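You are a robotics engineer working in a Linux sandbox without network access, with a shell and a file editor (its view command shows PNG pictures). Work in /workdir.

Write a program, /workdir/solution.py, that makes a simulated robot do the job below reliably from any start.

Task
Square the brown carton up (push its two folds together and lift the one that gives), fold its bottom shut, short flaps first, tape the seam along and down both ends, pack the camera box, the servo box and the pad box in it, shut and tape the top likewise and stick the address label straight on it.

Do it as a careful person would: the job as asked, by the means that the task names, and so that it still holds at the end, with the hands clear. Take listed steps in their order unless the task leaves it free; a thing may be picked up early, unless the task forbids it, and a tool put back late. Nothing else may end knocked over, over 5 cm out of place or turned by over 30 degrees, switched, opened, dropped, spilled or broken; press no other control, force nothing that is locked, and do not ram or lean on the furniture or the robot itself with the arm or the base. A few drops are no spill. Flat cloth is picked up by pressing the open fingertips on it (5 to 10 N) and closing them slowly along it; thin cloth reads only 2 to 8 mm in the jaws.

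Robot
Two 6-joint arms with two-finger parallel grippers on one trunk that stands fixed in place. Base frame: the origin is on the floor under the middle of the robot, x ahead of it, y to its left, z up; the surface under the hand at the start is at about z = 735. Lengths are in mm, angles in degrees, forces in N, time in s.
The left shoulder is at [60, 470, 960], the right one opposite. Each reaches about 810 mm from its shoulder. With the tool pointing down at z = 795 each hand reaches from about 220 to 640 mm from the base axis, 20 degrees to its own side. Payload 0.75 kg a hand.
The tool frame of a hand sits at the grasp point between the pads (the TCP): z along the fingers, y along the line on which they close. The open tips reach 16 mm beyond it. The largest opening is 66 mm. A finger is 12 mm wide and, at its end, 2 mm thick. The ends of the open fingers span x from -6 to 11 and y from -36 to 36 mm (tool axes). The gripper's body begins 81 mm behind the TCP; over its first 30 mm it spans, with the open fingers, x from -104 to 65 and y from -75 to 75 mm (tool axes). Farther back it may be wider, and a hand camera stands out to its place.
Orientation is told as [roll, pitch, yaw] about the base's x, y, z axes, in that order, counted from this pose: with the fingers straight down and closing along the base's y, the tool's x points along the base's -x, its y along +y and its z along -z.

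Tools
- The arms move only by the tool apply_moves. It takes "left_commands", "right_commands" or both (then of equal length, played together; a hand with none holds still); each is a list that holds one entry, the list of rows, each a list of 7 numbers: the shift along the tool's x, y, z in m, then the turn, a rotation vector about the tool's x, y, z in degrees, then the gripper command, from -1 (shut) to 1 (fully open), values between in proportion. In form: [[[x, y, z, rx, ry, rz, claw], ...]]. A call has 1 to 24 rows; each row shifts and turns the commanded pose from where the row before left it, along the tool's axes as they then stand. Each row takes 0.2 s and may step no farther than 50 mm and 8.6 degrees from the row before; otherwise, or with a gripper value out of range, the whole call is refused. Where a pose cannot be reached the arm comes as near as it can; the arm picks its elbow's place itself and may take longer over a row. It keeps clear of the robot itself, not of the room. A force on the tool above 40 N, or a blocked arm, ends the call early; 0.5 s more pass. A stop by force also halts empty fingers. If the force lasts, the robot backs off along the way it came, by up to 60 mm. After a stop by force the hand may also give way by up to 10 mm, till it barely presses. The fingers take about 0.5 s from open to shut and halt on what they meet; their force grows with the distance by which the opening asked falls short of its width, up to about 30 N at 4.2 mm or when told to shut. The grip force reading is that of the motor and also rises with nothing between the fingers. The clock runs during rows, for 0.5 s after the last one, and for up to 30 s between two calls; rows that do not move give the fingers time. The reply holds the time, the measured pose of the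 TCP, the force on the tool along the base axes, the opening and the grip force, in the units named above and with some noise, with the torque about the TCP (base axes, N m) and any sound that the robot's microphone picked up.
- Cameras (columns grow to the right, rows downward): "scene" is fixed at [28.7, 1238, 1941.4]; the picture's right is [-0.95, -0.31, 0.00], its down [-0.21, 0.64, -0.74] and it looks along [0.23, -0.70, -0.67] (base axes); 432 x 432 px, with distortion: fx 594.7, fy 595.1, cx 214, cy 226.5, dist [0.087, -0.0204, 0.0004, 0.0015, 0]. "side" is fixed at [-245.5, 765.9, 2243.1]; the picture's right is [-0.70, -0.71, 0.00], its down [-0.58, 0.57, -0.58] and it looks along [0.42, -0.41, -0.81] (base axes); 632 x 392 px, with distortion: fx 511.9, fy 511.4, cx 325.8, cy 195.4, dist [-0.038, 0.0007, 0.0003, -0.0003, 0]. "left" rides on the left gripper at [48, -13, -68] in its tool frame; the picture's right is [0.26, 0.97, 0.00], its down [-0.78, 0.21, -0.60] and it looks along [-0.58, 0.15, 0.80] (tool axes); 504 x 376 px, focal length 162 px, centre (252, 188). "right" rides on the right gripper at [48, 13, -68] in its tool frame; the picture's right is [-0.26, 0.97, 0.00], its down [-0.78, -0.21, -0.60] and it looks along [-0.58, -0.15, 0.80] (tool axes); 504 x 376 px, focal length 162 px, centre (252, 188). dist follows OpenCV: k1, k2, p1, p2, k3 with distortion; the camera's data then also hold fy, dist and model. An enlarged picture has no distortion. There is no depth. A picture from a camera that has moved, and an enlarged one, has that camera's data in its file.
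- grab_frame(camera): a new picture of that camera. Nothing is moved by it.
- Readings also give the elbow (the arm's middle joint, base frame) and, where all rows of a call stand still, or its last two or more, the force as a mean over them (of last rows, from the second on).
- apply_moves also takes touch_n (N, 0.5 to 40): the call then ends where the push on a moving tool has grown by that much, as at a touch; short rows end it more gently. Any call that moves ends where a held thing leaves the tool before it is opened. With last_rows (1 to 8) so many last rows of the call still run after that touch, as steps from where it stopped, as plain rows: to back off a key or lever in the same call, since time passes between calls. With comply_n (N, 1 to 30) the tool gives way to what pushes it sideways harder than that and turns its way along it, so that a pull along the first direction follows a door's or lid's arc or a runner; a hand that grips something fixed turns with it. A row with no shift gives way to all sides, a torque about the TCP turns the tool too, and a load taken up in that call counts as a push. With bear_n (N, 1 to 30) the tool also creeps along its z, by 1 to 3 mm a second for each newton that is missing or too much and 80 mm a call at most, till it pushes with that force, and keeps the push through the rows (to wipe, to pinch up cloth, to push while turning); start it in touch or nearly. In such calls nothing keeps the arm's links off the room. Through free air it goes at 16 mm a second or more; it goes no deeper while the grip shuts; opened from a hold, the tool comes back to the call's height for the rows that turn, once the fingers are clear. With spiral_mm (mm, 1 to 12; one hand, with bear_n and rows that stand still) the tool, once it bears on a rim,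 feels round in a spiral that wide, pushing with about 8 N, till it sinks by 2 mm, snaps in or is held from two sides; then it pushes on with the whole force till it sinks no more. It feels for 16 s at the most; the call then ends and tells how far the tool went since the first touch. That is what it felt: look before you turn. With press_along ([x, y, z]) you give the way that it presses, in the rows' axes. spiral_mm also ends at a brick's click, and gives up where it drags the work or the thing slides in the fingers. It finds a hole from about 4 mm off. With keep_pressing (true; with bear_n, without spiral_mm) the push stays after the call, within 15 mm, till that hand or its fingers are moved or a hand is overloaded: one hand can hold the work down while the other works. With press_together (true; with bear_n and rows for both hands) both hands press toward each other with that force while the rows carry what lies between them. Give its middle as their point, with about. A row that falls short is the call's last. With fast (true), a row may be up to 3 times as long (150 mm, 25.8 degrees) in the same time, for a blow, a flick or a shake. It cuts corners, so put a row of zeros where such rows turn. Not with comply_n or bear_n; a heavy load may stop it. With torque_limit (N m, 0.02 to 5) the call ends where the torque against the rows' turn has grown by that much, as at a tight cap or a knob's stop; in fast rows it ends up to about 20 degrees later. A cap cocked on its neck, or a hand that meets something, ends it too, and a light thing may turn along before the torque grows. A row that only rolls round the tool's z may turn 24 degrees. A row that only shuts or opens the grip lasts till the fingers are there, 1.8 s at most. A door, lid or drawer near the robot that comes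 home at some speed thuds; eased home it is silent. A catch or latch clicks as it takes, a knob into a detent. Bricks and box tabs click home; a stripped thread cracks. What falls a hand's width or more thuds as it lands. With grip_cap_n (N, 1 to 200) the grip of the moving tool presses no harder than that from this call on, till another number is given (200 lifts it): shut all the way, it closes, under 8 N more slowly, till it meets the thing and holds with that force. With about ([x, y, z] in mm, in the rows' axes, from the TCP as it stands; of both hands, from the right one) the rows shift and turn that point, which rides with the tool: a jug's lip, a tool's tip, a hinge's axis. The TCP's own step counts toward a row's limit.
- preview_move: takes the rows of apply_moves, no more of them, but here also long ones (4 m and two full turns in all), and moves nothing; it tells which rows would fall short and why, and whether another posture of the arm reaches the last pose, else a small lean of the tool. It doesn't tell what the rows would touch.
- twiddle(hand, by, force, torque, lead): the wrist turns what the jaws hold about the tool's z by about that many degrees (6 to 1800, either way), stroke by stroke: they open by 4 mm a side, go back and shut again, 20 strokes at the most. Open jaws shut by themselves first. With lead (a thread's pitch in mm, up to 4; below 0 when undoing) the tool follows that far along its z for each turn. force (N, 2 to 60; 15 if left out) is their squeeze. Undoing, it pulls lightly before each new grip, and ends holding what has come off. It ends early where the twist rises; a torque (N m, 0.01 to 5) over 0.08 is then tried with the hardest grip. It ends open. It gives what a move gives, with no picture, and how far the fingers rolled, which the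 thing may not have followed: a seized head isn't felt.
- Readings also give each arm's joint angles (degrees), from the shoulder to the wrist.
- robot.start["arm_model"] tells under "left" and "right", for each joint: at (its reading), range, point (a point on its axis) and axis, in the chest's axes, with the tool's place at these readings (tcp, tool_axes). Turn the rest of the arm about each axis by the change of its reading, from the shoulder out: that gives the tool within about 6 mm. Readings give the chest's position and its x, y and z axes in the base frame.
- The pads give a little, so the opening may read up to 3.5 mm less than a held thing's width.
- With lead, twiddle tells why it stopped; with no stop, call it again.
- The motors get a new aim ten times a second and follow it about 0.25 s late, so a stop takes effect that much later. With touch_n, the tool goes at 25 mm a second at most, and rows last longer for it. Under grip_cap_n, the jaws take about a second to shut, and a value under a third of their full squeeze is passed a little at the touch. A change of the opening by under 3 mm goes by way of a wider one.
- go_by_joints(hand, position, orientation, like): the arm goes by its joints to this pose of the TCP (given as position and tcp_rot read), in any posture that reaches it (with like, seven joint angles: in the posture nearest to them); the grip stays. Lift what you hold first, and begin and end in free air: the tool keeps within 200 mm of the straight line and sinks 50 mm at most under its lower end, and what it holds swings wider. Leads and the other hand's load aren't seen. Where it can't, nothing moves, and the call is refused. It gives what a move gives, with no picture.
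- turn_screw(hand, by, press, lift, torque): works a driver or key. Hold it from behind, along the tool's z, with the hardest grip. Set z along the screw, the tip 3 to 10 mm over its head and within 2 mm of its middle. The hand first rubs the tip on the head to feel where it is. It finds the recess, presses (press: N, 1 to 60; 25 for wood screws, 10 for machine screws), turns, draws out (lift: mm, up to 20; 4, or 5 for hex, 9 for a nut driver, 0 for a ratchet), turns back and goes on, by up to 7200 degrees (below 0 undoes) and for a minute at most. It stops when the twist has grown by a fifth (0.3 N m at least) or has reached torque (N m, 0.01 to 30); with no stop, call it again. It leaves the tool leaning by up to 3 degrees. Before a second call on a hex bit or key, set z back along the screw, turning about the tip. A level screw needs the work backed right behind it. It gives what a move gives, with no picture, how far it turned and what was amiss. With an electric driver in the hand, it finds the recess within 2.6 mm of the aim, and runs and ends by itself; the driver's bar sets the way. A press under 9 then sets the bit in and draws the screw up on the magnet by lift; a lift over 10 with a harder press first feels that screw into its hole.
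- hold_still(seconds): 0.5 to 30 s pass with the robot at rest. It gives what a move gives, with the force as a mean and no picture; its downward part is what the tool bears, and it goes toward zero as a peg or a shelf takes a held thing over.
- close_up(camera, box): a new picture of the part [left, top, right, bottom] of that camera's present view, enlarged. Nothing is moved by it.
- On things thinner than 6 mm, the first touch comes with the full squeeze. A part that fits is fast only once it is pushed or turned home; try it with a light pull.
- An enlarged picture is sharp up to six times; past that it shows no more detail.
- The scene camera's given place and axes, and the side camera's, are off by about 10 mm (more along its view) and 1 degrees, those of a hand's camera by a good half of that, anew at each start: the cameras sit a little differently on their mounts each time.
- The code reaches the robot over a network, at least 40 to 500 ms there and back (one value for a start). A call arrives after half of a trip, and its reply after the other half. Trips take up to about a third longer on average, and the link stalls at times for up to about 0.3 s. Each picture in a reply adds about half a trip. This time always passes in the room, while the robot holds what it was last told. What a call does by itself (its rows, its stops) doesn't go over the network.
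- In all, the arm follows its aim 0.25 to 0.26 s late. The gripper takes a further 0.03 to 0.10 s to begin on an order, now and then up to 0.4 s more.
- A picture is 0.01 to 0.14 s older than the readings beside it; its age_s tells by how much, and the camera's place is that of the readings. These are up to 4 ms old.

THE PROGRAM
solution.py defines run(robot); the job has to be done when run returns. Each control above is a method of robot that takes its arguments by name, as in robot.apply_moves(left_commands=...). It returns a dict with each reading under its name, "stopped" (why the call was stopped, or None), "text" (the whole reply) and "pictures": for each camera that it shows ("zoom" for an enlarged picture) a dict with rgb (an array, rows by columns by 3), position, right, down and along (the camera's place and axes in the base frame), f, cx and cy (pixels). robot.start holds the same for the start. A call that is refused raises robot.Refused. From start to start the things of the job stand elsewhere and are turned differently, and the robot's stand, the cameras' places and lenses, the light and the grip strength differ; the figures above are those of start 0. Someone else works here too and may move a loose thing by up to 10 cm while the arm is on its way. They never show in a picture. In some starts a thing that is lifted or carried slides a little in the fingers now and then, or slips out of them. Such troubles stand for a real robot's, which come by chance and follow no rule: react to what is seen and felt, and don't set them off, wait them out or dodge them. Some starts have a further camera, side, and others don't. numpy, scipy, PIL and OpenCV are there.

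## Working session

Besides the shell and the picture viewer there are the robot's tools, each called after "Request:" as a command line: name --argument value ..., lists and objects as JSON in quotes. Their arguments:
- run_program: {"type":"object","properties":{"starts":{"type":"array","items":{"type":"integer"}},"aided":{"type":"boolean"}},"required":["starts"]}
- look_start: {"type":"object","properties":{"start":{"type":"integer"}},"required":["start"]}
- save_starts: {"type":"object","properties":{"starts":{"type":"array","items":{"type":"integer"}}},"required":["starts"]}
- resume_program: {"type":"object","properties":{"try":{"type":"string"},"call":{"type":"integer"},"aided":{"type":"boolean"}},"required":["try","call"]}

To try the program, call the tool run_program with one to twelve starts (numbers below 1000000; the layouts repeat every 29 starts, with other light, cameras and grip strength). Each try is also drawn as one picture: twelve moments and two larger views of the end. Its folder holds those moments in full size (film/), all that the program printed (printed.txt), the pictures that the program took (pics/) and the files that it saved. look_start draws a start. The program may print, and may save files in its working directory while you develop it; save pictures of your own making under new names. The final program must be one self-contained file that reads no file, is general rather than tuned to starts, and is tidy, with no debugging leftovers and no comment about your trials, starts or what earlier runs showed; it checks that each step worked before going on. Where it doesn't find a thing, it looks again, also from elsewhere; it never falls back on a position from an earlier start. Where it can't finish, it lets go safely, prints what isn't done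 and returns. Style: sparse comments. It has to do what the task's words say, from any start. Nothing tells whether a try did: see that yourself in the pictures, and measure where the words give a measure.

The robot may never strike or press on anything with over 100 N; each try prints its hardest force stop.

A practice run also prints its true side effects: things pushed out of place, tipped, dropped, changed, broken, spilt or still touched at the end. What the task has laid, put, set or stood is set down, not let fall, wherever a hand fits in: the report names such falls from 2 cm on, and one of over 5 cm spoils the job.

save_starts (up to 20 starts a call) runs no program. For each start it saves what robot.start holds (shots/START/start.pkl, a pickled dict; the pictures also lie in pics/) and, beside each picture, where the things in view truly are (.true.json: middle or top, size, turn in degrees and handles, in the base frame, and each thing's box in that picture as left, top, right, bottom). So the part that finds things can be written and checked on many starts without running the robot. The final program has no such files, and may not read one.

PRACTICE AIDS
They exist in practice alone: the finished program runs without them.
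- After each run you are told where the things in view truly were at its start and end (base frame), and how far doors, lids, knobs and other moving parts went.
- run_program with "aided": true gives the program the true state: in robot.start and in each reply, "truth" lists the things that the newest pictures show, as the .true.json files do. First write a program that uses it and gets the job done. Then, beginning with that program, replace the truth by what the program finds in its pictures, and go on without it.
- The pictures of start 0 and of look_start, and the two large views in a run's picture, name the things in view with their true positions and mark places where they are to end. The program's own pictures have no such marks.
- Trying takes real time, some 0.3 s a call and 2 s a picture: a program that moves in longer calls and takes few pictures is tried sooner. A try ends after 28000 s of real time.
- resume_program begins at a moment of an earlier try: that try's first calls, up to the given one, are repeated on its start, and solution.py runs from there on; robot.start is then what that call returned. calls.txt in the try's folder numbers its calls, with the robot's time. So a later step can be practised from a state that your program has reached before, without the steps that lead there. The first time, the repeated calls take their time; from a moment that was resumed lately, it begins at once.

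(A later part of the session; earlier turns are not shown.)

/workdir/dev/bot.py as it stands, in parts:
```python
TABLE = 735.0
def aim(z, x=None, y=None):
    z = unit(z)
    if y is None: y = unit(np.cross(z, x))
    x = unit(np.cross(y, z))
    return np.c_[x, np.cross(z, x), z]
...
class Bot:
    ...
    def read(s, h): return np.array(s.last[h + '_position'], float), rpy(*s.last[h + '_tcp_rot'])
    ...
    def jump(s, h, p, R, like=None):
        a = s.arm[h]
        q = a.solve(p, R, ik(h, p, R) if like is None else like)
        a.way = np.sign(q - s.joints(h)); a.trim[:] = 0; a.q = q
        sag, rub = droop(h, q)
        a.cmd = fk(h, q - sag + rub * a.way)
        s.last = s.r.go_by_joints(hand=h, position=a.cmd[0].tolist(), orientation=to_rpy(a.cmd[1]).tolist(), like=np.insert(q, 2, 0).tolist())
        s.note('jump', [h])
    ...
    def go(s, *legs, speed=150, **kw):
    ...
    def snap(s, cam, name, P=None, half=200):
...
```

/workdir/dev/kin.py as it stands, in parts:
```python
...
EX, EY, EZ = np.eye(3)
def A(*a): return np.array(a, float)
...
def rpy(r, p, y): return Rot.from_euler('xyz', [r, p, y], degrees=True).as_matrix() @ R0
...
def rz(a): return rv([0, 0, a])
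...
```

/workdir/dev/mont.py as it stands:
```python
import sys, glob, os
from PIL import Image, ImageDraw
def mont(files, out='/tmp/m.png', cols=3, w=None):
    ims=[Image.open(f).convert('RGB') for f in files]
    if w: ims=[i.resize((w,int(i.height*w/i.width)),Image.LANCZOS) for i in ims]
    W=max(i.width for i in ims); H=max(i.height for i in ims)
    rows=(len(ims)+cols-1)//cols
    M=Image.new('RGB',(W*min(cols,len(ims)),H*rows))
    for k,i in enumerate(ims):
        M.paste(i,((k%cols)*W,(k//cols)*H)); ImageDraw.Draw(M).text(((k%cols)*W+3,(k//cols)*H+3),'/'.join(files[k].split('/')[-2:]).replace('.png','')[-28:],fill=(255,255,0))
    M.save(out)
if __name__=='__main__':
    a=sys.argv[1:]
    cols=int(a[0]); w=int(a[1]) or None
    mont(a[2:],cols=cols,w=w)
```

```bash
cd /workdir/runs/008*; cat log.txt; python3 ../../dev/mont.py 2 0 g?.png; cp /tmp/m.png /tmp/a.png; python3 ../../dev/mont.py 3 500 s?.png
```

```text
1 jump l [ 400.  420. 1000.] err [ 0.3 -0.5  1.4] [ 0.2 -0.2 -0.1] F [3.8 0.  0.6] op 65.9  
5 jump r [ 400. -150. 1000.] err [ 0.9 -0.6  0.6] [-0.1 -0.4 -0.3] F [ 2.6  1.7 -2.9] op 66.1  
   truth g1 ([361.0, 96.0, 737.0], -94.0, 0) {'bT': 0.0, 'bw': 178.0, 'bB': 0.0, 'fT': 0.0, 'lT': 0.0, 'lw': 2.0, 'fB': 0.0, 'lB': 0.0}
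9 move r [ 400. -150. 1000.] err [ 1.6 -3.1 -0.4] [-0.4  0.  -0.6] F [ 1.9  2.4 -2.1] op 66.1  
   truth g2 ([361.0, 96.0, 737.0], -94.0, 0) {'bT': 0.0, 'bw': 178.0, 'bB': 0.0, 'fT': 0.0, 'lT': 0.0, 'lw': 2.0, 'fB': 0.0}
13 move r [ 400. -150. 1000.] err [ 1.  -3.4  1.4] [ 0.1 -0.1 -0.5] F [ 2.7  2.1 -0.7] op 0.1  
   truth g3 ([361.0, 96.0, 737.0], -94.0, 0) {'bT': 0.0, 'bw': 178.0, 'bB': 0.0, 'fT': 0.0, 'lT': 0.0, 'lw': 2.0, 'fB': 0.0, 'lB': 0.0}
   truth g4 ([361.0, 96.0, 737.0], -94.0, 0) {'bT': 0.0, 'bw': 178.0, 'bB': 0.0, 'fT': 0.0, 'lT': 0.0, 'lw': 2.0, 'fB': 0.0, 'lB': 0.0}
17 jump r [ 339.1 -179.2  835.6] err [1.3 0.3 0. ] [ 0.3 -0.2 -0.2] F [-3.3 -1.2  1.5] op 0.1  
19 jump l [371.4 231.3 846.9] err [-0.3 -0.3  0.2] [ 0.1 -0.2 -0. ] F [0.5 0.1 2. ] op 65.9  
21 move r [ 339.1 -179.2  770.6] err [ 2.9 -0.2  2.3] [ 0.3 -0.2 -0.6] F [-4.7 -4.4  9.5] op 25.9  
21 move l [371.4 231.3 761.9] err [-0.5 -0.9  2. ] [-0.2 -0.3 -0.4] F [-2.4  0.3  2.1] op 0.0  
22 settle l [371.4 231.3 761.9] err [ 0.1 -0.4 -0.7] [ 0.  -0.1 -0. ] F [-2.5  1.2  1.5] op 0.0  
22 settle r [ 339.1 -179.2  770.6] err [0.9 0.5 0.8] [ 0.2 -0.  -0.2] F [-5.9 -3.5  9.1] op 25.9  
23 move r [ 339.1 -179.2  755.6] err [ 6.4  5.4 15.9] [ 1.1 -1.7 -0.1] F [-10.7  -8.4  32.3] op 25.9  
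23 move l [371.4 231.3 746.9] err [-0.9 -0.4 -1.5] [-0.   0.1  0.2] F [-1.9  2.8  1.9] op 0.0  
   truth s0 ([361.0, 96.0, 737.0], -94.0, 0) {'lw': 2.0, 'bw': 178.0, 'lT': 0.0, 'lB': 0.0, 'bT': 0.0, 'bB': 0.0, 'fT': 0.0, 'fB': 0.0}
25 move r [ 340.8 -157.3  755.6] err [11.   0.7 15.4] [ 1.  -2.7 -0. ] F [ -3.3 -10.7  26.6] op 25.9  
25 move l [370.3 216.4 746.9] err [ 0.9  1.4 -1. ] [ 0.  -0.   0.6] F [-2.2  2.   2.7] op 0.0  
   truth s1 ([361.0, 94.0, 737.0], -94.0, 0) {'lw': 2.0, 'bw': 178.0, 'lT': 0.0, 'lB': 0.0, 'bT': 0.0, 'bB': 0.0, 'fT': 0.0, 'fB': 0.0}
28 move r [ 341.3 -150.7  793.1] err [-1.8  0.8 -0.2] [-0.2  0.2  0.1] F [-0.7 -1.3 -2.6] op 25.9  
   truth s2 ([361.0, 93.0, 737.0], -94.0, 0) {'lw': 2.0, 'bw': 178.0, 'lT': 0.0, 'lB': 0.0, 'bB': 0.0, 'bT': 0.0, 'fT': 0.0, 'fB': 0.0}
31 move r [ 344.3 -112.   853.7] err [ 0.2 -0.2 -0.3] [-0.   0.1  0.1] F [ 0.6 -0.1 -2.8] op 25.9  
   truth s3 ([361.0, 93.0, 737.0], -94.0, 0) {'lw': 2.0, 'lT': 0.0, 'bw': 178.0, 'lB': 0.0, 'fT': 0.0, 'bB': 0.0, 'bT': 0.0, 'fB': 0.0}
34 move r [348.2 -61.2 882.8] err [-0.3 -0.2  0.1] [-0.1  0.   0. ] F [-3.1 -3.2  0. ] op 25.9  
   truth s4 ([361.0, 93.0, 737.0], -94.0, 0) {'lw': 2.0, 'lT': 0.0, 'lB': 0.0, 'bw': 178.0, 'fT': 0.0, 'fB': 0.0, 'bB': 0.0, 'bT': 0.0}
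36 move r [352.5  -4.3 887.5] err [-0.3 -0.3 -0.8] [ 0.  -0.1 -0.1] F [-3.  -4.2  0.1] op 25.9  
   truth s5 ([361.0, 93.0, 737.0], -94.0, 0) {'lw': 2.0, 'lT': 0.0, 'lB': 0.0, 'fT': 0.0, 'bw': 178.0, 'fB': 0.0, 'bB': 0.0, 'bT': 0.0}
   truth s6 ([361.0, 93.0, 737.0], -94.0, 0) {'lw': 2.0, 'lT': 0.0, 'lB': 0.0, 'fT': 0.0, 'bw': 178.0, 'fB': 0.0, 'bB': 0.0, 'bT': 0.0}
41 move r [347.4 -71.1 961.8] err [-0.1  0.9  0.6] [ 0.3 -0.2  0. ] F [ 3.5  4.2 -1.4] op 25.9  
   truth s7 ([361.0, 93.0, 737.0], -94.0, 0) {'lw': 2.0, 'lT': 0.0, 'lB': 0.0, 'fT': 0.0, 'fB': 0.0, 'bw': 178.0, 'bB': 0.0, 'bT': 0.0}
   truth s8 ([361.0, 93.0, 737.0], -94.0, 0) {'lw': 2.0, 'lT': 0.0, 'lB': 0.0, 'fT': 0.0, 'fB': 0.0, 'bw': 178.0, 'bB': 0.0, 'bT': 0.0}
```

View /tmp/a.png

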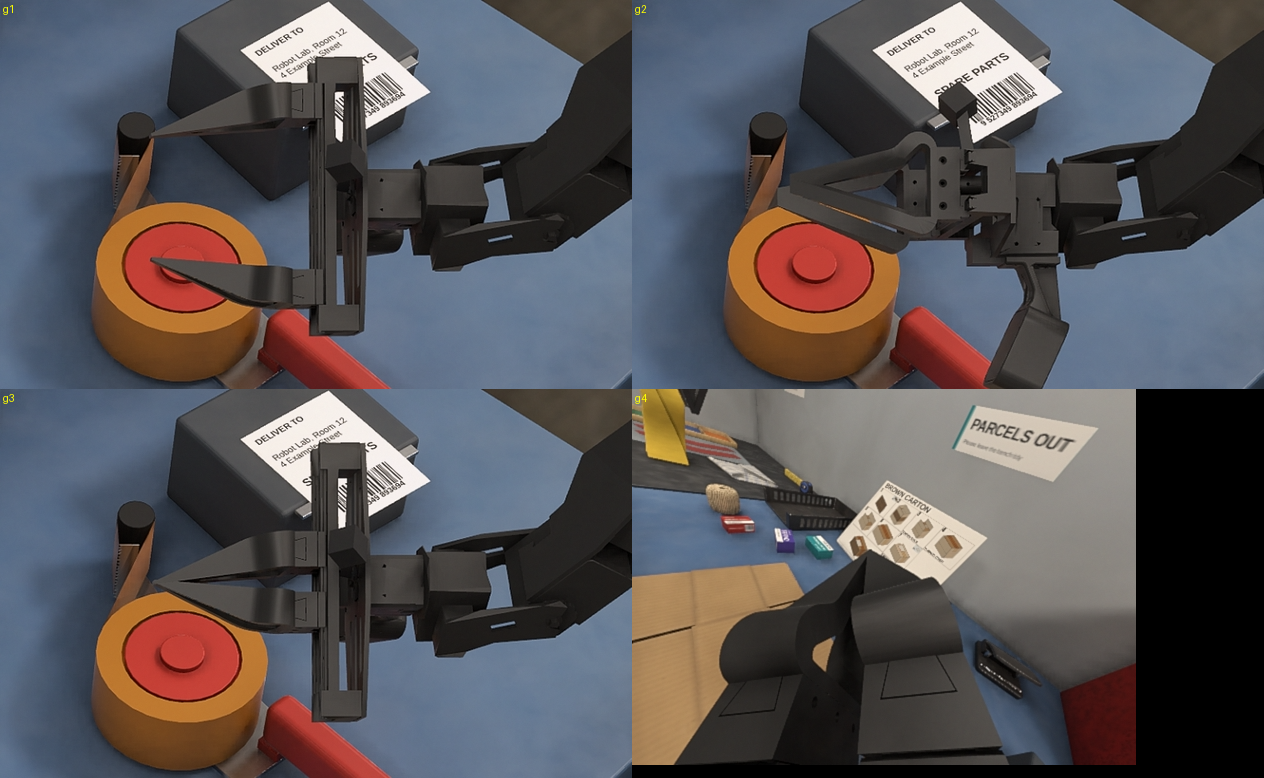

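View /tmp/m.png

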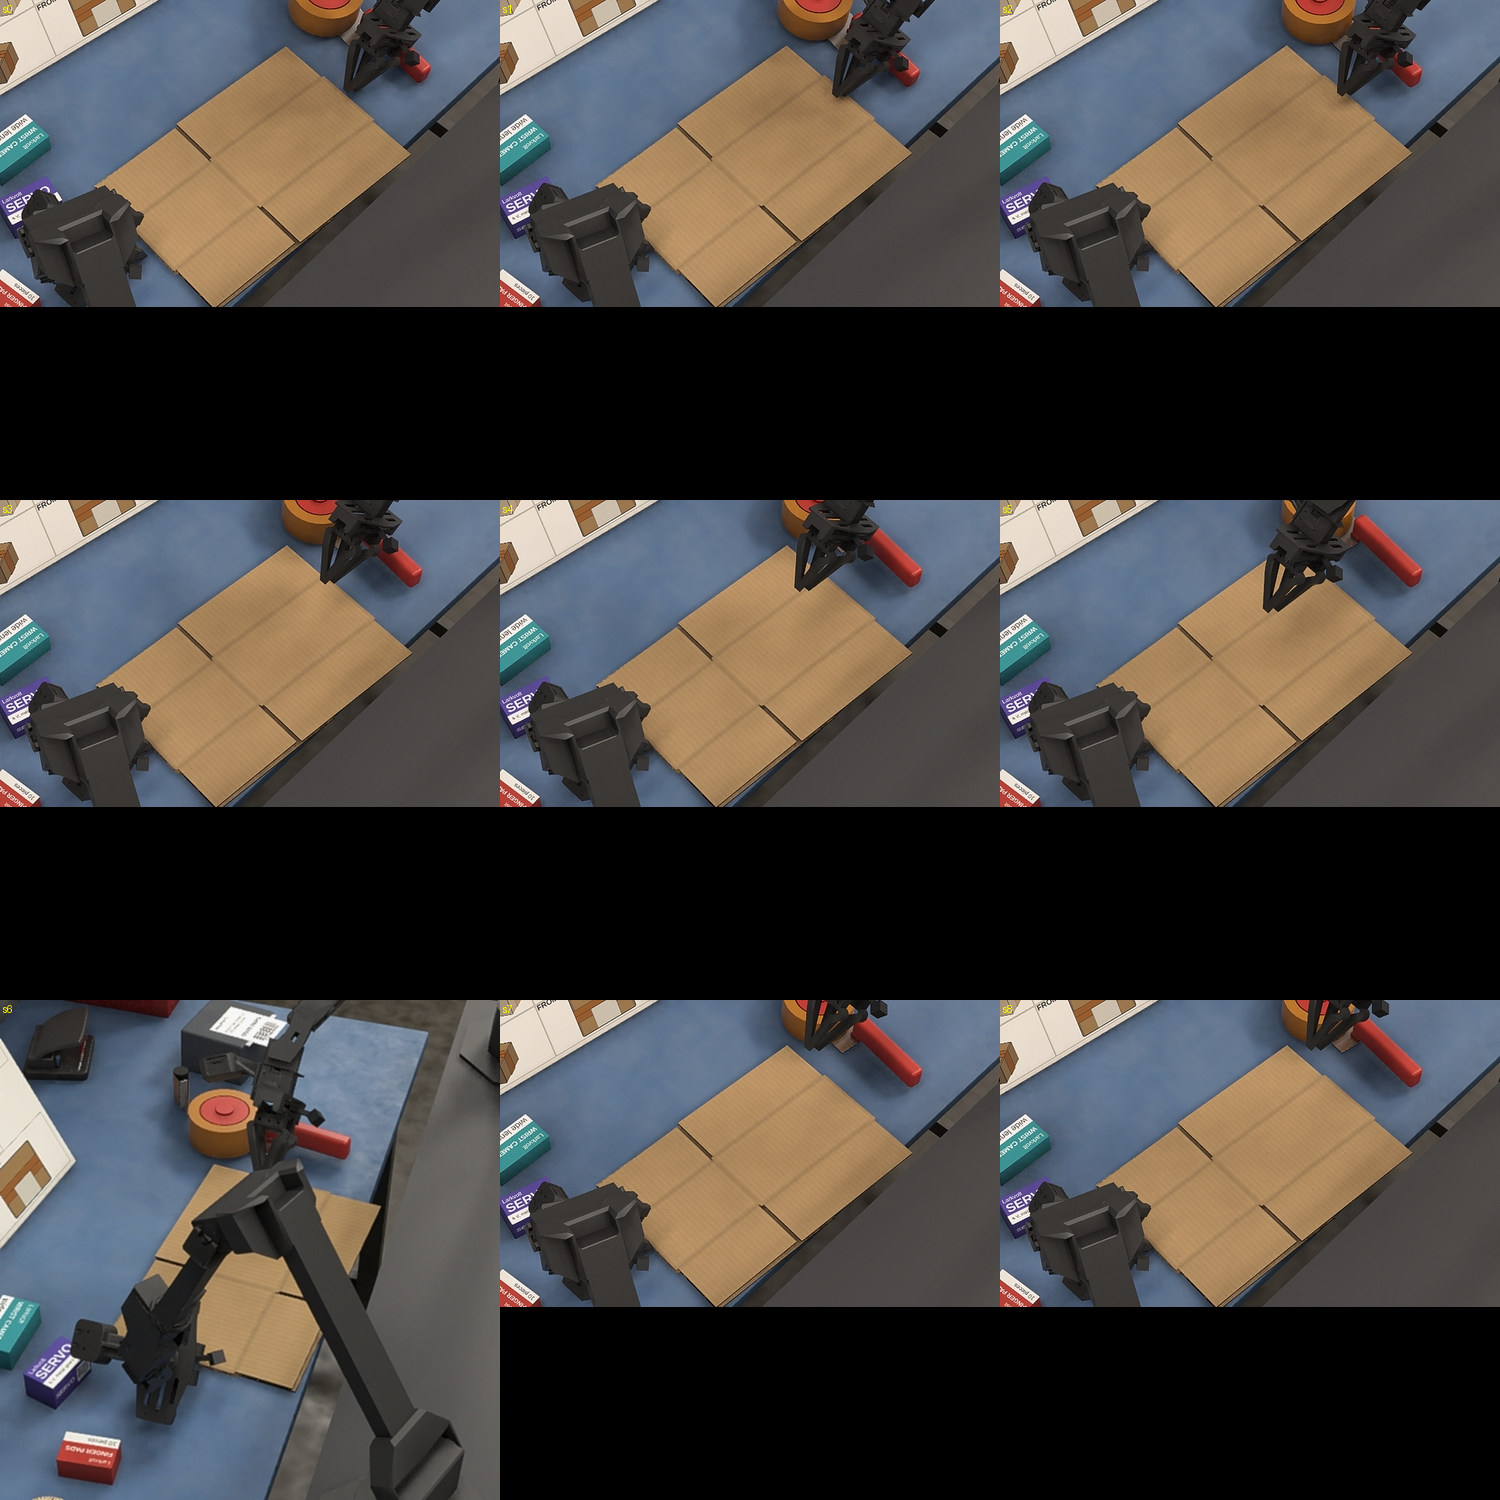

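```bash
cd /workdir/dev; cat > mont.py <<'EOF'
import sys, glob, os
from PIL import Image, ImageDraw
def mont(files, out='/tmp/m.png', cols=3, w=None):
    ims=[Image.open(f).convert('RGB') for f in files]
    if w: ims=[i.resize((w,int(i.height*w/i.width)),Image.LANCZOS) for i in ims]
    W=max(i.width for i in ims)
    rows=[ims[k:k+cols] for k in range(0,len(ims),cols)]
    Hs=[max(i.height for i in r) for r in rows]
    M=Image.new('RGB',(W*min(cols,len(ims)),sum(Hs)))
    for k,i in enumerate(ims):
        x,y=(k%cols)*W,sum(Hs[:k//cols])
        M.paste(i,(x,y)); ImageDraw.Draw(M).text((x+3,y+3),'/'.join(files[k].split('/')[-2:]).replace('.png','')[-28:],fill=(255,255,0))
    M.save(out)
if __name__=='__main__':
    a=sys.argv[1:]
    mont(a[2:],cols=int(a[0]),w=int(a[1]) or None)
EOF
cat > e1.py <<'EOF'
L, Rr = 'left', 'right'
sin = lambda a: np.sin(np.radians(a)); cos = lambda a: np.cos(np.radians(a))
def run(robot):
    b = Bot(robot)
    b.arm[L].off = A(.88,.56+.5,-.39,-3.02,.74,-.27); b.arm[Rr].off = A(-.58,0,.33,2.47,-1.09,4.35)
    e = rz(-94.4) @ EX; f = np.cross(EZ, e)
    c = A(361,96,TABLE); F0 = c - 110*e; K = c + 110*e
    RL = aim(e*sin(35) - EZ*cos(35), x=-f)
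    tipL = lambda P: P - RL @ A(0,0,16)
    def right(P, tilt, op):
        R = aim(-e*sin(tilt) - EZ*cos(tilt), x=-f)
        return (P - R @ A(0,-op/2,16), R, op)
    b.jump(Rr, *right(K+165*e+80*EZ,20,50)[:2]); b.jump(L, tipL(F0-15*e+100*EZ), RL)
    b.go({Rr:right(K+165*e+15*EZ,20,50), L:(tipL(F0-15*e+15*EZ),RL,0)}, speed=80)
    b.go({Rr:right(K+165*e+1*EZ,20,50), L:(tipL(F0-15*e+2*EZ),RL)}, speed=30)
    V = c+40*e+60*EZ
    b.go({Rr:right(K+143*e+1*EZ,20,50), L:(tipL(F0+2*EZ),RL)}, speed=30)
    b.snap('side','s1',V,300)
    def P(th):
        d = e*cos(th)+EZ*sin(th); n = e*sin(th)-EZ*cos(th)
        return right(K + 2*EZ + np.interp(th,[0,45,90],[143,140,128])*d + np.interp(th,[0,45,90],[1,0,-2])*n, np.interp(th,[0,15,50],[20,20,45]), np.interp(th,[0,20,50],[50,50,32]))
    for k,(a0,a1) in enumerate(((0,15),(15,45),(45,70),(70,100))):
        b.go(*[{Rr:P(t)} for t in np.linspace(a0,a1,7)[1:]], speed=50)
        b.snap('side','s%d'%(k+2),V,300)
    p,R,_ = P(100)
    b.go({Rr:(p-100*R[:,2],R)}, speed=40)
    b.snap('side','s7',V,300)
    robot.hold_still(seconds=10)
    b.snap('side','s8',V,300)
EOF
cat kin.py bot.py e1.py > ../solution.py
```

```text
(no output)
```

Request:
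run_program --starts '[0]' --aided true

```text
start 0: the program ran to its end; ended at 36 s after 18 calls; force stops 1, the hardest at 40 N; side effects: carton right is still touched; carton left is still touched; picture: runs/009_start0/film.png
truly, at the start (base frame, mm): brown carton middle [361.0, 96.0, 737.0], turned -94.0 degrees; camera box middle [613.0, 236.0, 752.0], turned 89.0 degrees; brown carton inside top [317.0, 99.0, 813.0], turned -94.0 degrees; servo box middle [523.0, 282.0, 755.0], turned -104.0 degrees; pad box middle [439.0, 391.0, 751.0], turned 6.0 degrees; address label middle [498.0, -450.0, 810.0], turned -100.0 degrees; ball of twine middle [435.0, 520.0, 770.0], turned -90.0 degrees; brown carton back bottom flap middle [261.0, -47.0, 746.0], turned to 0.0 degrees (shut 90.0, open 0.0); brown carton back wall middle [350.0, -54.0, 746.0], turned to 178.0 degrees (shut 90.0, open 0.0); brown carton left wall middle [364.0, 131.0, 743.0], turned to 2.0 degrees (shut 90.0, open 0.0); brown carton left top flap middle [449.0, 124.0, 743.0], turned to 0.0 degrees (shut 90.0, open 0.0); brown carton back top flap middle [438.0, -61.0, 746.0], turned to 0.0 degrees (shut 90.0, open 0.0); brown carton front bottom flap middle [273.0, 103.0, 737.0], turned to 0.0 degrees (shut 90.0, open 0.0); brown carton left bottom flap middle [279.0, 137.0, 743.0], turned to 0.0 degrees (shut 90.0, open 0.0); brown carton front top flap middle [450.0, 89.0, 737.0], turned to 0.0 degrees (shut 90.0, open 0.0); red tape gun middle [433.0, -275.0, 764.0], turned -5.0 degrees
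truly, at the end (base frame, mm): brown carton middle [373.0, 121.0, 802.0], turned -93.0 degrees; camera box middle [613.0, 236.0, 752.0], turned 89.0 degrees; brown carton inside top [331.0, 170.0, 864.0], turned -93.0 degrees; servo box middle [523.0, 282.0, 755.0], turned -104.0 degrees; pad box middle [439.0, 391.0, 751.0], turned 6.0 degrees; address label middle [498.0, -450.0, 810.0], turned -100.0 degrees; brown carton right wall middle [364.0, -25.0, 915.0], turned to 2.0 degrees (shut 90.0, open 0.0); brown carton left wall middle [375.0, 153.0, 786.0], turned to 2.0 degrees (shut 90.0, open 0.0); brown carton right bottom flap middle [280.0, -20.0, 915.0], turned to -0.0 degrees (shut 90.0, open 0.0); brown carton back wall middle [366.0, 7.0, 899.0], turned to 178.0 degrees (shut 90.0, open 0.0); brown carton left top flap middle [460.0, 148.0, 786.0], turned to 0.0 degrees (shut 90.0, open 0.0); brown carton left bottom flap middle [290.0, 158.0, 786.0], turned to 0.0 degrees (shut 90.0, open 0.0); brown carton right top flap middle [449.0, -30.0, 915.0], turned to -0.0 degrees (shut 90.0, open 0.0); brown carton back bottom flap middle [278.0, 12.0, 899.0], turned to 0.0 degrees (shut 90.0, open 0.0); brown carton front top flap middle [462.0, 116.0, 802.0], turned to 0.0 degrees (shut 90.0, open 0.0); brown carton front bottom flap middle [285.0, 127.0, 802.0], turned to 0.0 degrees (shut 90.0, open 0.0)
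truly, parts that move: brown carton back bottom flap turns from 90 (shut) to 0 (open) degrees: 0 at the start, 0 to 0 on the way, 0 at the end; brown carton back wall turns from 90 (shut) to 0 (open) degrees: 178 at the start, 178 to 178 on the way, 178 at the end; brown carton left wall turns from 90 (shut) to 0 (open) degrees: 2 at the start, 2 to 2 on the way, 2 at the end; brown carton left top flap turns from 90 (shut) to 0 (open) degrees: 0 at the start, 0 to 0 on the way, 0 at the end; brown carton back top flap turns from 90 (shut) to 0 (open) degrees: 0 at the start, 0 to 0 on the way, 0 at the end; brown carton front bottom flap turns from 90 (shut) to 0 (open) degrees: 0 at the start, 0 to 0 on the way, 0 at the end; brown carton left bottom flap turns from 90 (shut) to 0 (open) degrees: 0 at the start, 0 to 0 on the way, 0 at the end; brown carton front top flap turns from 90 (shut) to 0 (open) degrees: 0 at the start, 0 to 0 on the way, 0 at the end
```

```bash
cd /workdir/runs/009*; cat log.txt; python3 ../../dev/mont.py 3 420 s[1-57].png
```

```text
2 jump r [ 341.3 -160.2  838.6] err [0.8 0.4 1.1] [-0.  -0.  -0.1] F [ 3.9  3.3 -0.9] op 66.1  
4 jump l [371.3 229.8 848.1] err [-0.3  0.6  0.5] [-0.1 -0.1 -0.2] F [ 1.7 -0.4  0.9] op 65.9  
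6 move r [ 341.3 -160.2  773.6] err [ 0.9 -2.2  0. ] [ 0.  -0.   0.1] F [0.4 1.2 1.9] op 50.0  
6 move l [371.3 229.8 763.1] err [1.6 0.4 0.2] [ 0.  -0.1  0.6] F [-3.6  2.3  1.7] op 0.0  
7 move r [ 341.3 -160.2  759.6] err [ 0.1 -3.7 -1.3] [-0.3  0.1 -0.2] F [-0.3 -0.6  2.3] op 50.0  
7 move l [371.3 229.8 750.1] err [ 1.3 -0.4  1.1] [-0.1 -0.2  0.4] F [-3.6  1.6  2.3] op 0.0  
9 move r [ 343.  -138.3  759.6] err [-0.2 -2.7 -1.5] [-0.3  0.1  0.1] F [-4.1 -7.   2.1] op 50.5  
9 move l [370.1 214.8 750.1] err [1.4 1.2 0.4] [-0.1 -0.3  0.2] F [-3.3  4.   5.1] op 0.0  
   truth s1 ([362.0, 96.0, 737.0], -95.0, 0) {'lw': 2.0, 'bw': 178.0, 'lT': 0.0, 'lB': 0.0, 'bB': 0.0, 'bT': 0.0, 'fT': 0.0, 'fB': 0.0}
11 move r [ 343.4 -132.6  796.7] err [-0.  -6.1 -3.5] [-0.5  0.4  0. ] F [-0.2 -6.  -3.4] op 50.8  
   truth s2 ([363.0, 96.0, 747.0], -95.0, 6) {'lw': 2.0, 'bw': 178.0, 'lT': 0.0, 'lB': 0.0, 'bB': 0.0, 'bT': 0.0, 'fT': 0.0, 'fB': 0.0}
15 move r [ 345.2 -109.9  859.6] err [ 0.4 -1.  -0.2] [0.1 0.1 0.1] F [ 4.2  2.1 -2. ] op 35.2  
   truth s3 ([364.0, 100.0, 773.0], -95.0, 20) {'lw': 2.0, 'bw': 178.0, 'lT': 0.0, 'bB': 0.0, 'lB': 0.0, 'bT': 0.0, 'fT': 0.0, 'fB': 0.0}
18 move r [349.1 -58.1 885.3] err [-0.2 -1.8 -1.7] [-0.2  0.2  0.1] F [-4.5 -4.5  0.7] op 31.9  
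   truth s4 ([364.0, 105.0, 788.0], -95.0, 28) {'bw': 178.0, 'lw': 2.0, 'bB': 0.0, 'bT': 0.0, 'lT': 0.0, 'lB': 0.0, 'fT': 0.0, 'fB': 0.0}
21 move r [354.4  10.4 885.3] err [ 22.9 -34.2  25.3] [ 1.2 -2.8 -1.4] F [ 2.4 -0.9  0.7] op 32.8 stopped in row 10 (right hand): the force on the tool passed its limit at 40 N (the readin 
   truth s5 ([375.0, 120.0, 797.0], -92.0, 34) {'bw': 178.0, 'lw': 2.0, 'bT': 0.0, 'bB': 0.0, 'lT': 0.0, 'lB': 0.0, 'fT': 0.0, 'fB': 0.0}
24 move r [349.  -60.1 956. ] err [-0.5 -1.5  8. ] [ 1.1 -0.2 -0.2] F [ 3.9  4.3 -1.1] op 32.2  
   truth s7 ([373.0, 122.0, 802.0], -93.0, 37) {'lw': 2.0, 'rB': -0.0, 'bw': 178.0, 'lT': 0.0, 'lB': 0.0, 'bB': 0.0, 'fT': 0.0, 'bT': 0.0, 'fB': 0.0}
   truth s8 ([373.0, 121.0, 802.0], -93.0, 37) {'lw': 2.0, 'rB': -0.0, 'bw': 178.0, 'lT': 0.0, 'lB': 0.0, 'bB': 0.0, 'fT': 0.0, 'fB': 0.0, 'bT': 0.0}
```

View /tmp/m.png

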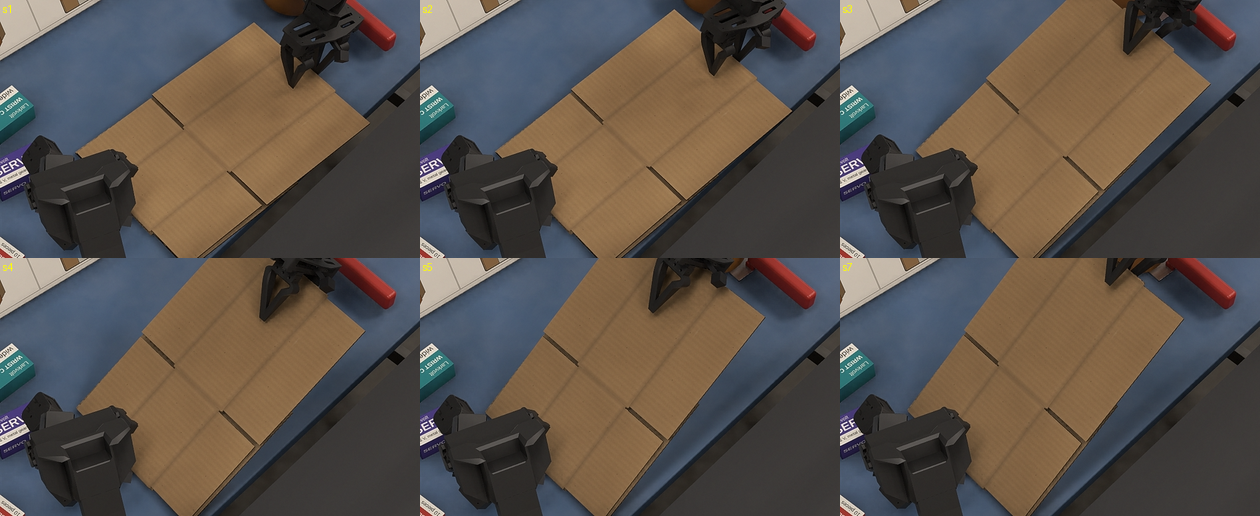

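```bash
cd /workdir/dev; python3 - <<'EOF'
s=open('e1.py').read()
s=s[:s.index("    b.snap('side','s1',V,300)")]
s+='''    for k in range(9):
        b.go({Rr:right(K+(143-4*k)*e+(1+min(k,3)*4)*EZ,20,50), L:(tipL(F0+2*EZ+3*k*e),RL)}, speed=20)
        b.snap('side','s%d'%k,V,300)
        if b.last['stopped'] or b.T['left wall']['now']>5: break
    for j in range(4):
        b.go({Rr:right(K+(143-4*k-3*j*j)*e+(25+j*20)*EZ,20,50)}, speed=20)
        b.snap('side','t%d'%j,V,300)
'''
open('e1.py','w').write(s)
EOF
cat kin.py bot.py e1.py > ../solution.py
```

```text
(no output)
```

Request:
run_program --starts '[0]' --aided true

```text
start 0: the program ran to its end; ended at 33 s after 31 calls; force stops 0; side effects: carton right is still touched; carton left is still touched; picture: runs/010_start0/film.png
truly, at the start (base frame, mm): brown carton middle [361.0, 96.0, 737.0], turned -94.0 degrees; camera box middle [613.0, 236.0, 752.0], turned 89.0 degrees; brown carton inside top [317.0, 99.0, 813.0], turned -94.0 degrees; servo box middle [523.0, 282.0, 755.0], turned -104.0 degrees; pad box middle [439.0, 391.0, 751.0], turned 6.0 degrees; address label middle [498.0, -450.0, 810.0], turned -100.0 degrees; ball of twine middle [435.0, 520.0, 770.0], turned -90.0 degrees; brown carton back bottom flap middle [261.0, -47.0, 746.0], turned to 0.0 degrees (shut 90.0, open 0.0); brown carton back wall middle [350.0, -54.0, 746.0], turned to 178.0 degrees (shut 90.0, open 0.0); brown carton left wall middle [364.0, 131.0, 743.0], turned to 2.0 degrees (shut 90.0, open 0.0); brown carton left top flap middle [449.0, 124.0, 743.0], turned to 0.0 degrees (shut 90.0, open 0.0); brown carton back top flap middle [438.0, -61.0, 746.0], turned to 0.0 degrees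 (shut 90.0, open 0.0); brown carton front bottom flap middle [273.0, 103.0, 737.0], turned to 0.0 degrees (shut 90.0, open 0.0); brown carton left bottom flap middle [279.0, 137.0, 743.0], turned to 0.0 degrees (shut 90.0, open 0.0); brown carton front top flap middle [450.0, 89.0, 737.0], turned to 0.0 degrees (shut 90.0, open 0.0); red tape gun middle [433.0, -275.0, 764.0], turned -5.0 degrees
truly, at the end (base frame, mm): brown carton middle [373.0, 122.0, 757.0], turned -94.0 degrees; camera box middle [613.0, 236.0, 752.0], turned 89.0 degrees; brown carton inside top [330.0, 140.0, 832.0], turned -94.0 degrees; servo box middle [523.0, 282.0, 755.0], turned -104.0 degrees; pad box middle [439.0, 391.0, 751.0], turned 6.0 degrees; address label middle [498.0, -450.0, 810.0], turned -100.0 degrees; brown carton left wall middle [376.0, 157.0, 757.0], turned to 2.0 degrees (shut 90.0, open 0.0); brown carton left top flap middle [461.0, 151.0, 757.0], turned to 0.0 degrees (shut 90.0, open 0.0); brown carton back wall middle [362.0, -23.0, 794.0], turned to 178.0 degrees (shut 90.0, open 0.0); brown carton left bottom flap middle [291.0, 164.0, 757.0], turned to 0.0 degrees (shut 90.0, open 0.0); brown carton right bottom flap middle [275.0, -52.0, 794.0], turned to -0.0 degrees (shut 90.0, open 0.0); brown carton front top flap middle [462.0, 115.0, 757.0], turned to 0.0 degrees (shut 90.0, open 0.0); brown carton front bottom flap middle [285.0, 129.0, 757.0], turned to 0.0 degrees (shut 90.0, open 0.0); brown carton back bottom flap middle [274.0, -16.0, 794.0], turned to 0.0 degrees (shut 90.0, open 0.0); brown carton back top flap middle [451.0, -30.0, 794.0], turned to 0.0 degrees (shut 90.0, open 0.0); red tape gun middle [433.0, -275.0, 764.0], turned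 -5.0 degrees
truly, parts that move: brown carton back bottom flap turns from 90 (shut) to 0 (open) degrees: 0 at the start, 0 to 0 on the way, 0 at the end; brown carton back wall turns from 90 (shut) to 0 (open) degrees: 178 at the start, 178 to 178 on the way, 178 at the end; brown carton left wall turns from 90 (shut) to 0 (open) degrees: 2 at the start, 2 to 2 on the way, 2 at the end; brown carton left top flap turns from 90 (shut) to 0 (open) degrees: 0 at the start, 0 to 0 on the way, 0 at the end; brown carton back top flap turns from 90 (shut) to 0 (open) degrees: 0 at the start, 0 to 0 on the way, 0 at the end; brown carton front bottom flap turns from 90 (shut) to 0 (open) degrees: 0 at the start, 0 to 0 on the way, 0 at the end; brown carton left bottom flap turns from 90 (shut) to 0 (open) degrees: 0 at the start, 0 to 0 on the way, 0 at the end; brown carton front top flap turns from 90 (shut) to 0 (open) degrees: 0 at the start, 0 to 0 on the way, 0 at the end
```

```bash
cd /workdir/runs/010*; tail -n +7 log.txt | sed "s/'[lbfr][TB]': -*0.0,* *//g"
```

```text
9 move l [370.1 214.8 750.1] err [1.7 0.8 0.4] [-0.2 -0.3  0.2] F [-3.5  4.2  5.3] op 0.0  
9 move r [ 343.  -138.3  759.6] err [-0.6 -2.8 -1.4] [-0.3  0.1  0.1] F [-4.2 -6.7  2. ] op 50.5  
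10 move l [370.1 214.8 750.1] err [2.  0.7 0.3] [-0.1 -0.3  0.3] F [-3.3  6.4  5.4] op 0.0  
10 move r [ 343.  -138.3  759.6] err [-0.5 -2.6 -1.5] [-0.3  0.1  0.2] F [-3.3 -7.1  2.8] op 50.7  
   truth s0 ([362.0, 96.0, 737.0], -95.0, 0) {'lw': 2.0, 'bw': 178.0, }
12 move l [369.9 211.8 750.1] err [2.8 3.4 0.3] [-0.1 -0.2  0.6] F [-4.6  8.1  6.5] op 0.0  
12 move r [ 343.3 -134.3  763.6] err [-0.3 -6.  -4. ] [-0.8  0.7  0. ] F [-1.7 -6.9 -3.8] op 51.1  
   truth s1 ([363.0, 96.0, 737.0], -95.0, 0) {'lw': 2.0, 'bw': 178.0, }
13 move l [369.7 208.8 750.1] err [4.8 6.2 0.5] [ 0.1 -0.4  0.8] F [-4.7 12.3  8.2] op 0.0  
13 move r [ 343.6 -130.3  767.6] err [ 0.9 -9.4 -6.6] [-1.1  0.8 -0.2] F [ -1.8 -12.   -3.4] op 51.1  
   truth s2 ([364.0, 96.0, 738.0], -95.0, 1) {'lw': 2.0, 'bw': 178.0, }
15 move l [369.5 205.9 750.1] err [5.  2.2 1.9] [-0.  -0.3  0.6] F [-1.9  4.9  6.4] op 0.0  
15 move r [ 343.9 -126.3  771.6] err [ 0.5 -5.6 -4. ] [-0.6  0.4 -0.1] F [-0.8 -5.9 -4. ] op 50.6  
   truth s3 ([365.0, 105.0, 740.0], -95.0, 2) {'lw': 2.0, 'bw': 178.0, }
16 move l [369.2 202.9 750.1] err [4.9 2.2 2.1] [-0.1 -0.2  0.6] F [-1.6  5.5  6.8] op 0.0  
16 move r [ 344.2 -122.3  771.6] err [ 0.3 -7.6 -3.2] [-0.6  0.5 -0.1] F [-3.7 -8.6  1. ] op 50.7  
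   truth s4 ([365.0, 107.0, 740.0], -95.0, 2) {'lw': 2.0, 'bw': 178.0, }
18 move l [369.  199.9 750.1] err [5.3 1.4 2.7] [-0.2 -0.2  0.5] F [-2.1  6.3  7.3] op 0.0  
18 move r [ 344.5 -118.3  771.6] err [ 0.4 -7.6 -3.8] [-0.6  0.7 -0.3] F [-3.7 -9.7  1.3] op 50.9  
   truth s5 ([366.0, 110.0, 740.0], -95.0, 2) {'lw': 2.0, 'bw': 178.0, }
19 move l [368.8 196.9 750.1] err [6.3 2.3 2.9] [-0.2 -0.4  0.7] F [-2.1  6.9  8.2] op 0.0  
19 move r [ 344.8 -114.4  771.6] err [ 0.2 -9.  -5.5] [-0.8  0.8 -0.2] F [-3.2 -9.7  1.2] op 51.2  
   truth s6 ([367.0, 114.0, 739.0], -95.0, 1) {'lw': 2.0, 'bw': 178.0, }
21 move l [368.5 193.9 750.1] err [6.6 2.3 2.8] [-0.1 -0.4  0.9] F [-1.4  6.9  8.5] op 0.0  
21 move r [ 345.1 -110.4  771.6] err [ 0.6 -9.  -5.8] [-0.9  0.8 -0.1] F [ -4.5 -11.9   0.2] op 51.0  
   truth s7 ([367.0, 117.0, 739.0], -95.0, 1) {'lw': 2.0, 'bw': 178.0, }
22 move l [368.3 190.9 750.1] err [6.6 1.9 3.5] [-0.2 -0.5  0.8] F [-2.   6.5  9.1] op 0.0  
22 move r [ 345.4 -106.4  771.6] err [ 1.4 -8.5 -6.1] [-0.9  0.7 -0.1] F [ -3.7 -12.   -0.8] op 51.4  
   truth s8 ([368.0, 121.0, 739.0], -95.0, 1) {'lw': 2.0, 'bw': 178.0, }
24 move r [ 345.4 -106.4  783.6] err [ 0.4 -7.4 -7.6] [-1.1  0.7  0.3] F [ 1.1 -5.3 -7. ] op 51.2  
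   truth t0 ([368.0, 121.0, 742.0], -95.0, 3) {'lw': 2.0, 'bw': 178.0, }
27 move r [ 345.7 -103.4  803.6] err [  1.   -9.9 -10.6] [-1.4  0.9  0.1] F [-0.5 -9.6 -6.3] op 51.6  
   truth t1 ([369.0, 121.0, 747.0], -95.0, 6) {'lw': 2.0, 'bw': 178.0, }
30 move r [346.3 -94.4 823.6] err [  3.6 -16.6 -15.2] [-2.3  1.3 -0.1] F [ -1.5 -16.4  -5.8] op 52.6  
   truth t2 ([370.0, 121.0, 752.0], -95.0, 8) {'lw': 2.0, 'bw': 178.0, }
32 move r [347.5 -79.5 843.6] err [  8.9 -27.3 -18.7] [-3.8  1.2 -0.3] F [ -2.4 -26.2  -4.6] op 54.1  
   truth t3 ([373.0, 122.0, 757.0], -94.0, 11) {'lw': 2.0, 'bw': 178.0, }
```

```bash
cd /workdir/dev; cat > e1.py <<'EOF'
L, Rr = 'left', 'right'
sin = lambda a: np.sin(np.radians(a)); cos = lambda a: np.cos(np.radians(a))
def run(robot):
    b = Bot(robot)
    b.arm[L].off = A(-.09,.33+.5,-.19,.23,.79,-2.85); b.arm[Rr].off = A(1.1,-.08,.17,-1.85,-1.64,-1.57)
    b.jump(L, A(420,285,850), rpy(0,-30,0))
    b.go({L:(A(395,285,765), rpy(0,-30,0))}); 
    b.snap(L,'a1',A(412,280,742),30); b.snap(L,'a2',A(490,285,742),30)
    b.go({L:(A(395,135,765), rpy(0,-30,0))}); b.snap(L,'a3',A(412,110,742),60)
    b.go({L:(A(395,135,900), rpy(0,-30,0))}); b.go({L:(A(395,300,950), rpy(0,0,0))})
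    b.jump(Rr, A(420,-85,850), rpy(0,-30,0))
    b.go({Rr:(A(395,-85,765), rpy(0,-30,0))}); 
    b.snap(Rr,'a4',A(412,-80,742),30); b.snap(Rr,'a5',A(490,-85,742),30)
    b.go({Rr:(A(395,-85,900), rpy(0,-30,0))})
    b.jump(L, A(480,330,900), rpy(0,0,-90))
    b.go({L:(A(490,310,770), rpy(0,0,-90))})
    b.snap(L,'a6',A(490,285,742),40)
EOF
cat kin.py bot.py e1.py > ../solution.py
```

```text
(no output)
```

Request:
run_program --starts '[4]'

```text
start 4: the program ran to its end; ended at 23 s after 22 calls; force stops 0; side effects: none; picture: runs/011_start4/film.png
truly, at the start (base frame, mm): brown carton middle [535.0, 175.0, 737.0], turned -90.0 degrees; camera box middle [738.0, 374.0, 752.0], turned -7.0 degrees; brown carton inside top [490.0, 175.0, 813.0], turned -90.0 degrees; servo box middle [447.0, 454.0, 755.0], turned 118.0 degrees; pad box middle [556.0, 370.0, 751.0], turned -69.0 degrees; address label middle [503.0, -335.0, 810.0], turned -90.0 degrees; brown carton back bottom flap middle [446.0, 25.0, 746.0], turned to 0.0 degrees (shut 90.0, open 0.0); brown carton right bottom flap middle [450.0, -10.0, 739.0], turned to -0.0 degrees (shut 90.0, open 0.0); brown carton back wall middle [535.0, 25.0, 746.0], turned to 178.0 degrees (shut 90.0, open 0.0); brown carton right wall middle [535.0, -10.0, 739.0], turned to 2.0 degrees (shut 90.0, open 0.0); brown carton left bottom flap middle [450.0, 210.0, 743.0], turned to 0.0 degrees (shut 90.0, open 0.0); brown carton front bottom flap middle [446.0, 175.0, 737.0], turned to 0.0 degrees (shut 90.0, open 0.0); red tape gun middle [544.0, -186.0, 764.0], turned 2.0 degrees; brown carton left wall middle [535.0, 210.0, 743.0], turned to 2.0 degrees (shut 90.0, open 0.0); brown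 carton right top flap middle [620.0, -10.0, 739.0], turned to -0.0 degrees (shut 90.0, open 0.0); brown carton back top flap middle [624.0, 25.0, 746.0], turned to 0.0 degrees (shut 90.0, open 0.0)
truly, at the end (base frame, mm): brown carton middle [535.0, 175.0, 737.0], turned -90.0 degrees; camera box middle [738.0, 374.0, 752.0], turned -7.0 degrees; brown carton inside top [490.0, 175.0, 813.0], turned -90.0 degrees; servo box middle [447.0, 454.0, 755.0], turned 118.0 degrees; pad box middle [556.0, 370.0, 751.0], turned -69.0 degrees; address label middle [503.0, -335.0, 810.0], turned -90.0 degrees; brown carton left wall middle [535.0, 210.0, 743.0], turned to 2.0 degrees (shut 90.0, open 0.0); brown carton left bottom flap middle [450.0, 210.0, 743.0], turned to 0.0 degrees (shut 90.0, open 0.0); brown carton front bottom flap middle [446.0, 175.0, 737.0], turned to 0.0 degrees (shut 90.0, open 0.0); brown carton left top flap middle [620.0, 210.0, 743.0], turned to 0.0 degrees (shut 90.0, open 0.0); brown carton right bottom flap middle [450.0, -10.0, 739.0], turned to -0.0 degrees (shut 90.0, open 0.0); brown carton front top flap middle [624.0, 175.0, 737.0], turned to 0.0 degrees (shut 90.0, open 0.0); brown carton back bottom flap middle [446.0, 25.0, 746.0], turned to 0.0 degrees (shut 90.0, open 0.0); brown carton right wall middle [535.0, -10.0, 739.0], turned to 2.0 degrees (shut 90.0, open 0.0); brown carton back wall middle [535.0, 25.0, 746.0], turned to 178.0 degrees (shut 90.0, open 0.0); red tape gun middle [544.0, -186.0, 764.0], turned 2.0 degrees
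truly, parts that move: brown carton back bottom flap turns from 90 (shut) to 0 (open) degrees: 0 at the start, 0 to 0 on the way, 0 at the end; brown carton right bottom flap turns from 90 (shut) to 0 (open) degrees: -0 at the start, -0 to -0 on the way, -0 at the end; brown carton back wall turns from 90 (shut) to 0 (open) degrees: 178 at the start, 178 to 178 on the way, 178 at the end; brown carton right wall turns from 90 (shut) to 0 (open) degrees: 2 at the start, 2 to 2 on the way, 2 at the end; brown carton left bottom flap turns from 90 (shut) to 0 (open) degrees: 0 at the start, 0 to 0 on the way, 0 at the end; brown carton front bottom flap turns from 90 (shut) to 0 (open) degrees: 0 at the start, 0 to 0 on the way, 0 at the end; brown carton left wall turns from 90 (shut) to 0 (open) degrees: 2 at the start, 2 to 2 on the way, 2 at the end; brown carton right top flap turns from 90 (shut) to 0 (open) degrees: -0 at the start, -0 to -0 on the way, -0 at the end
```

```bash
cd /workdir/runs/011*; python3 ../../dev/mont.py 3 0 a?.png
```

```text
(no output)
```

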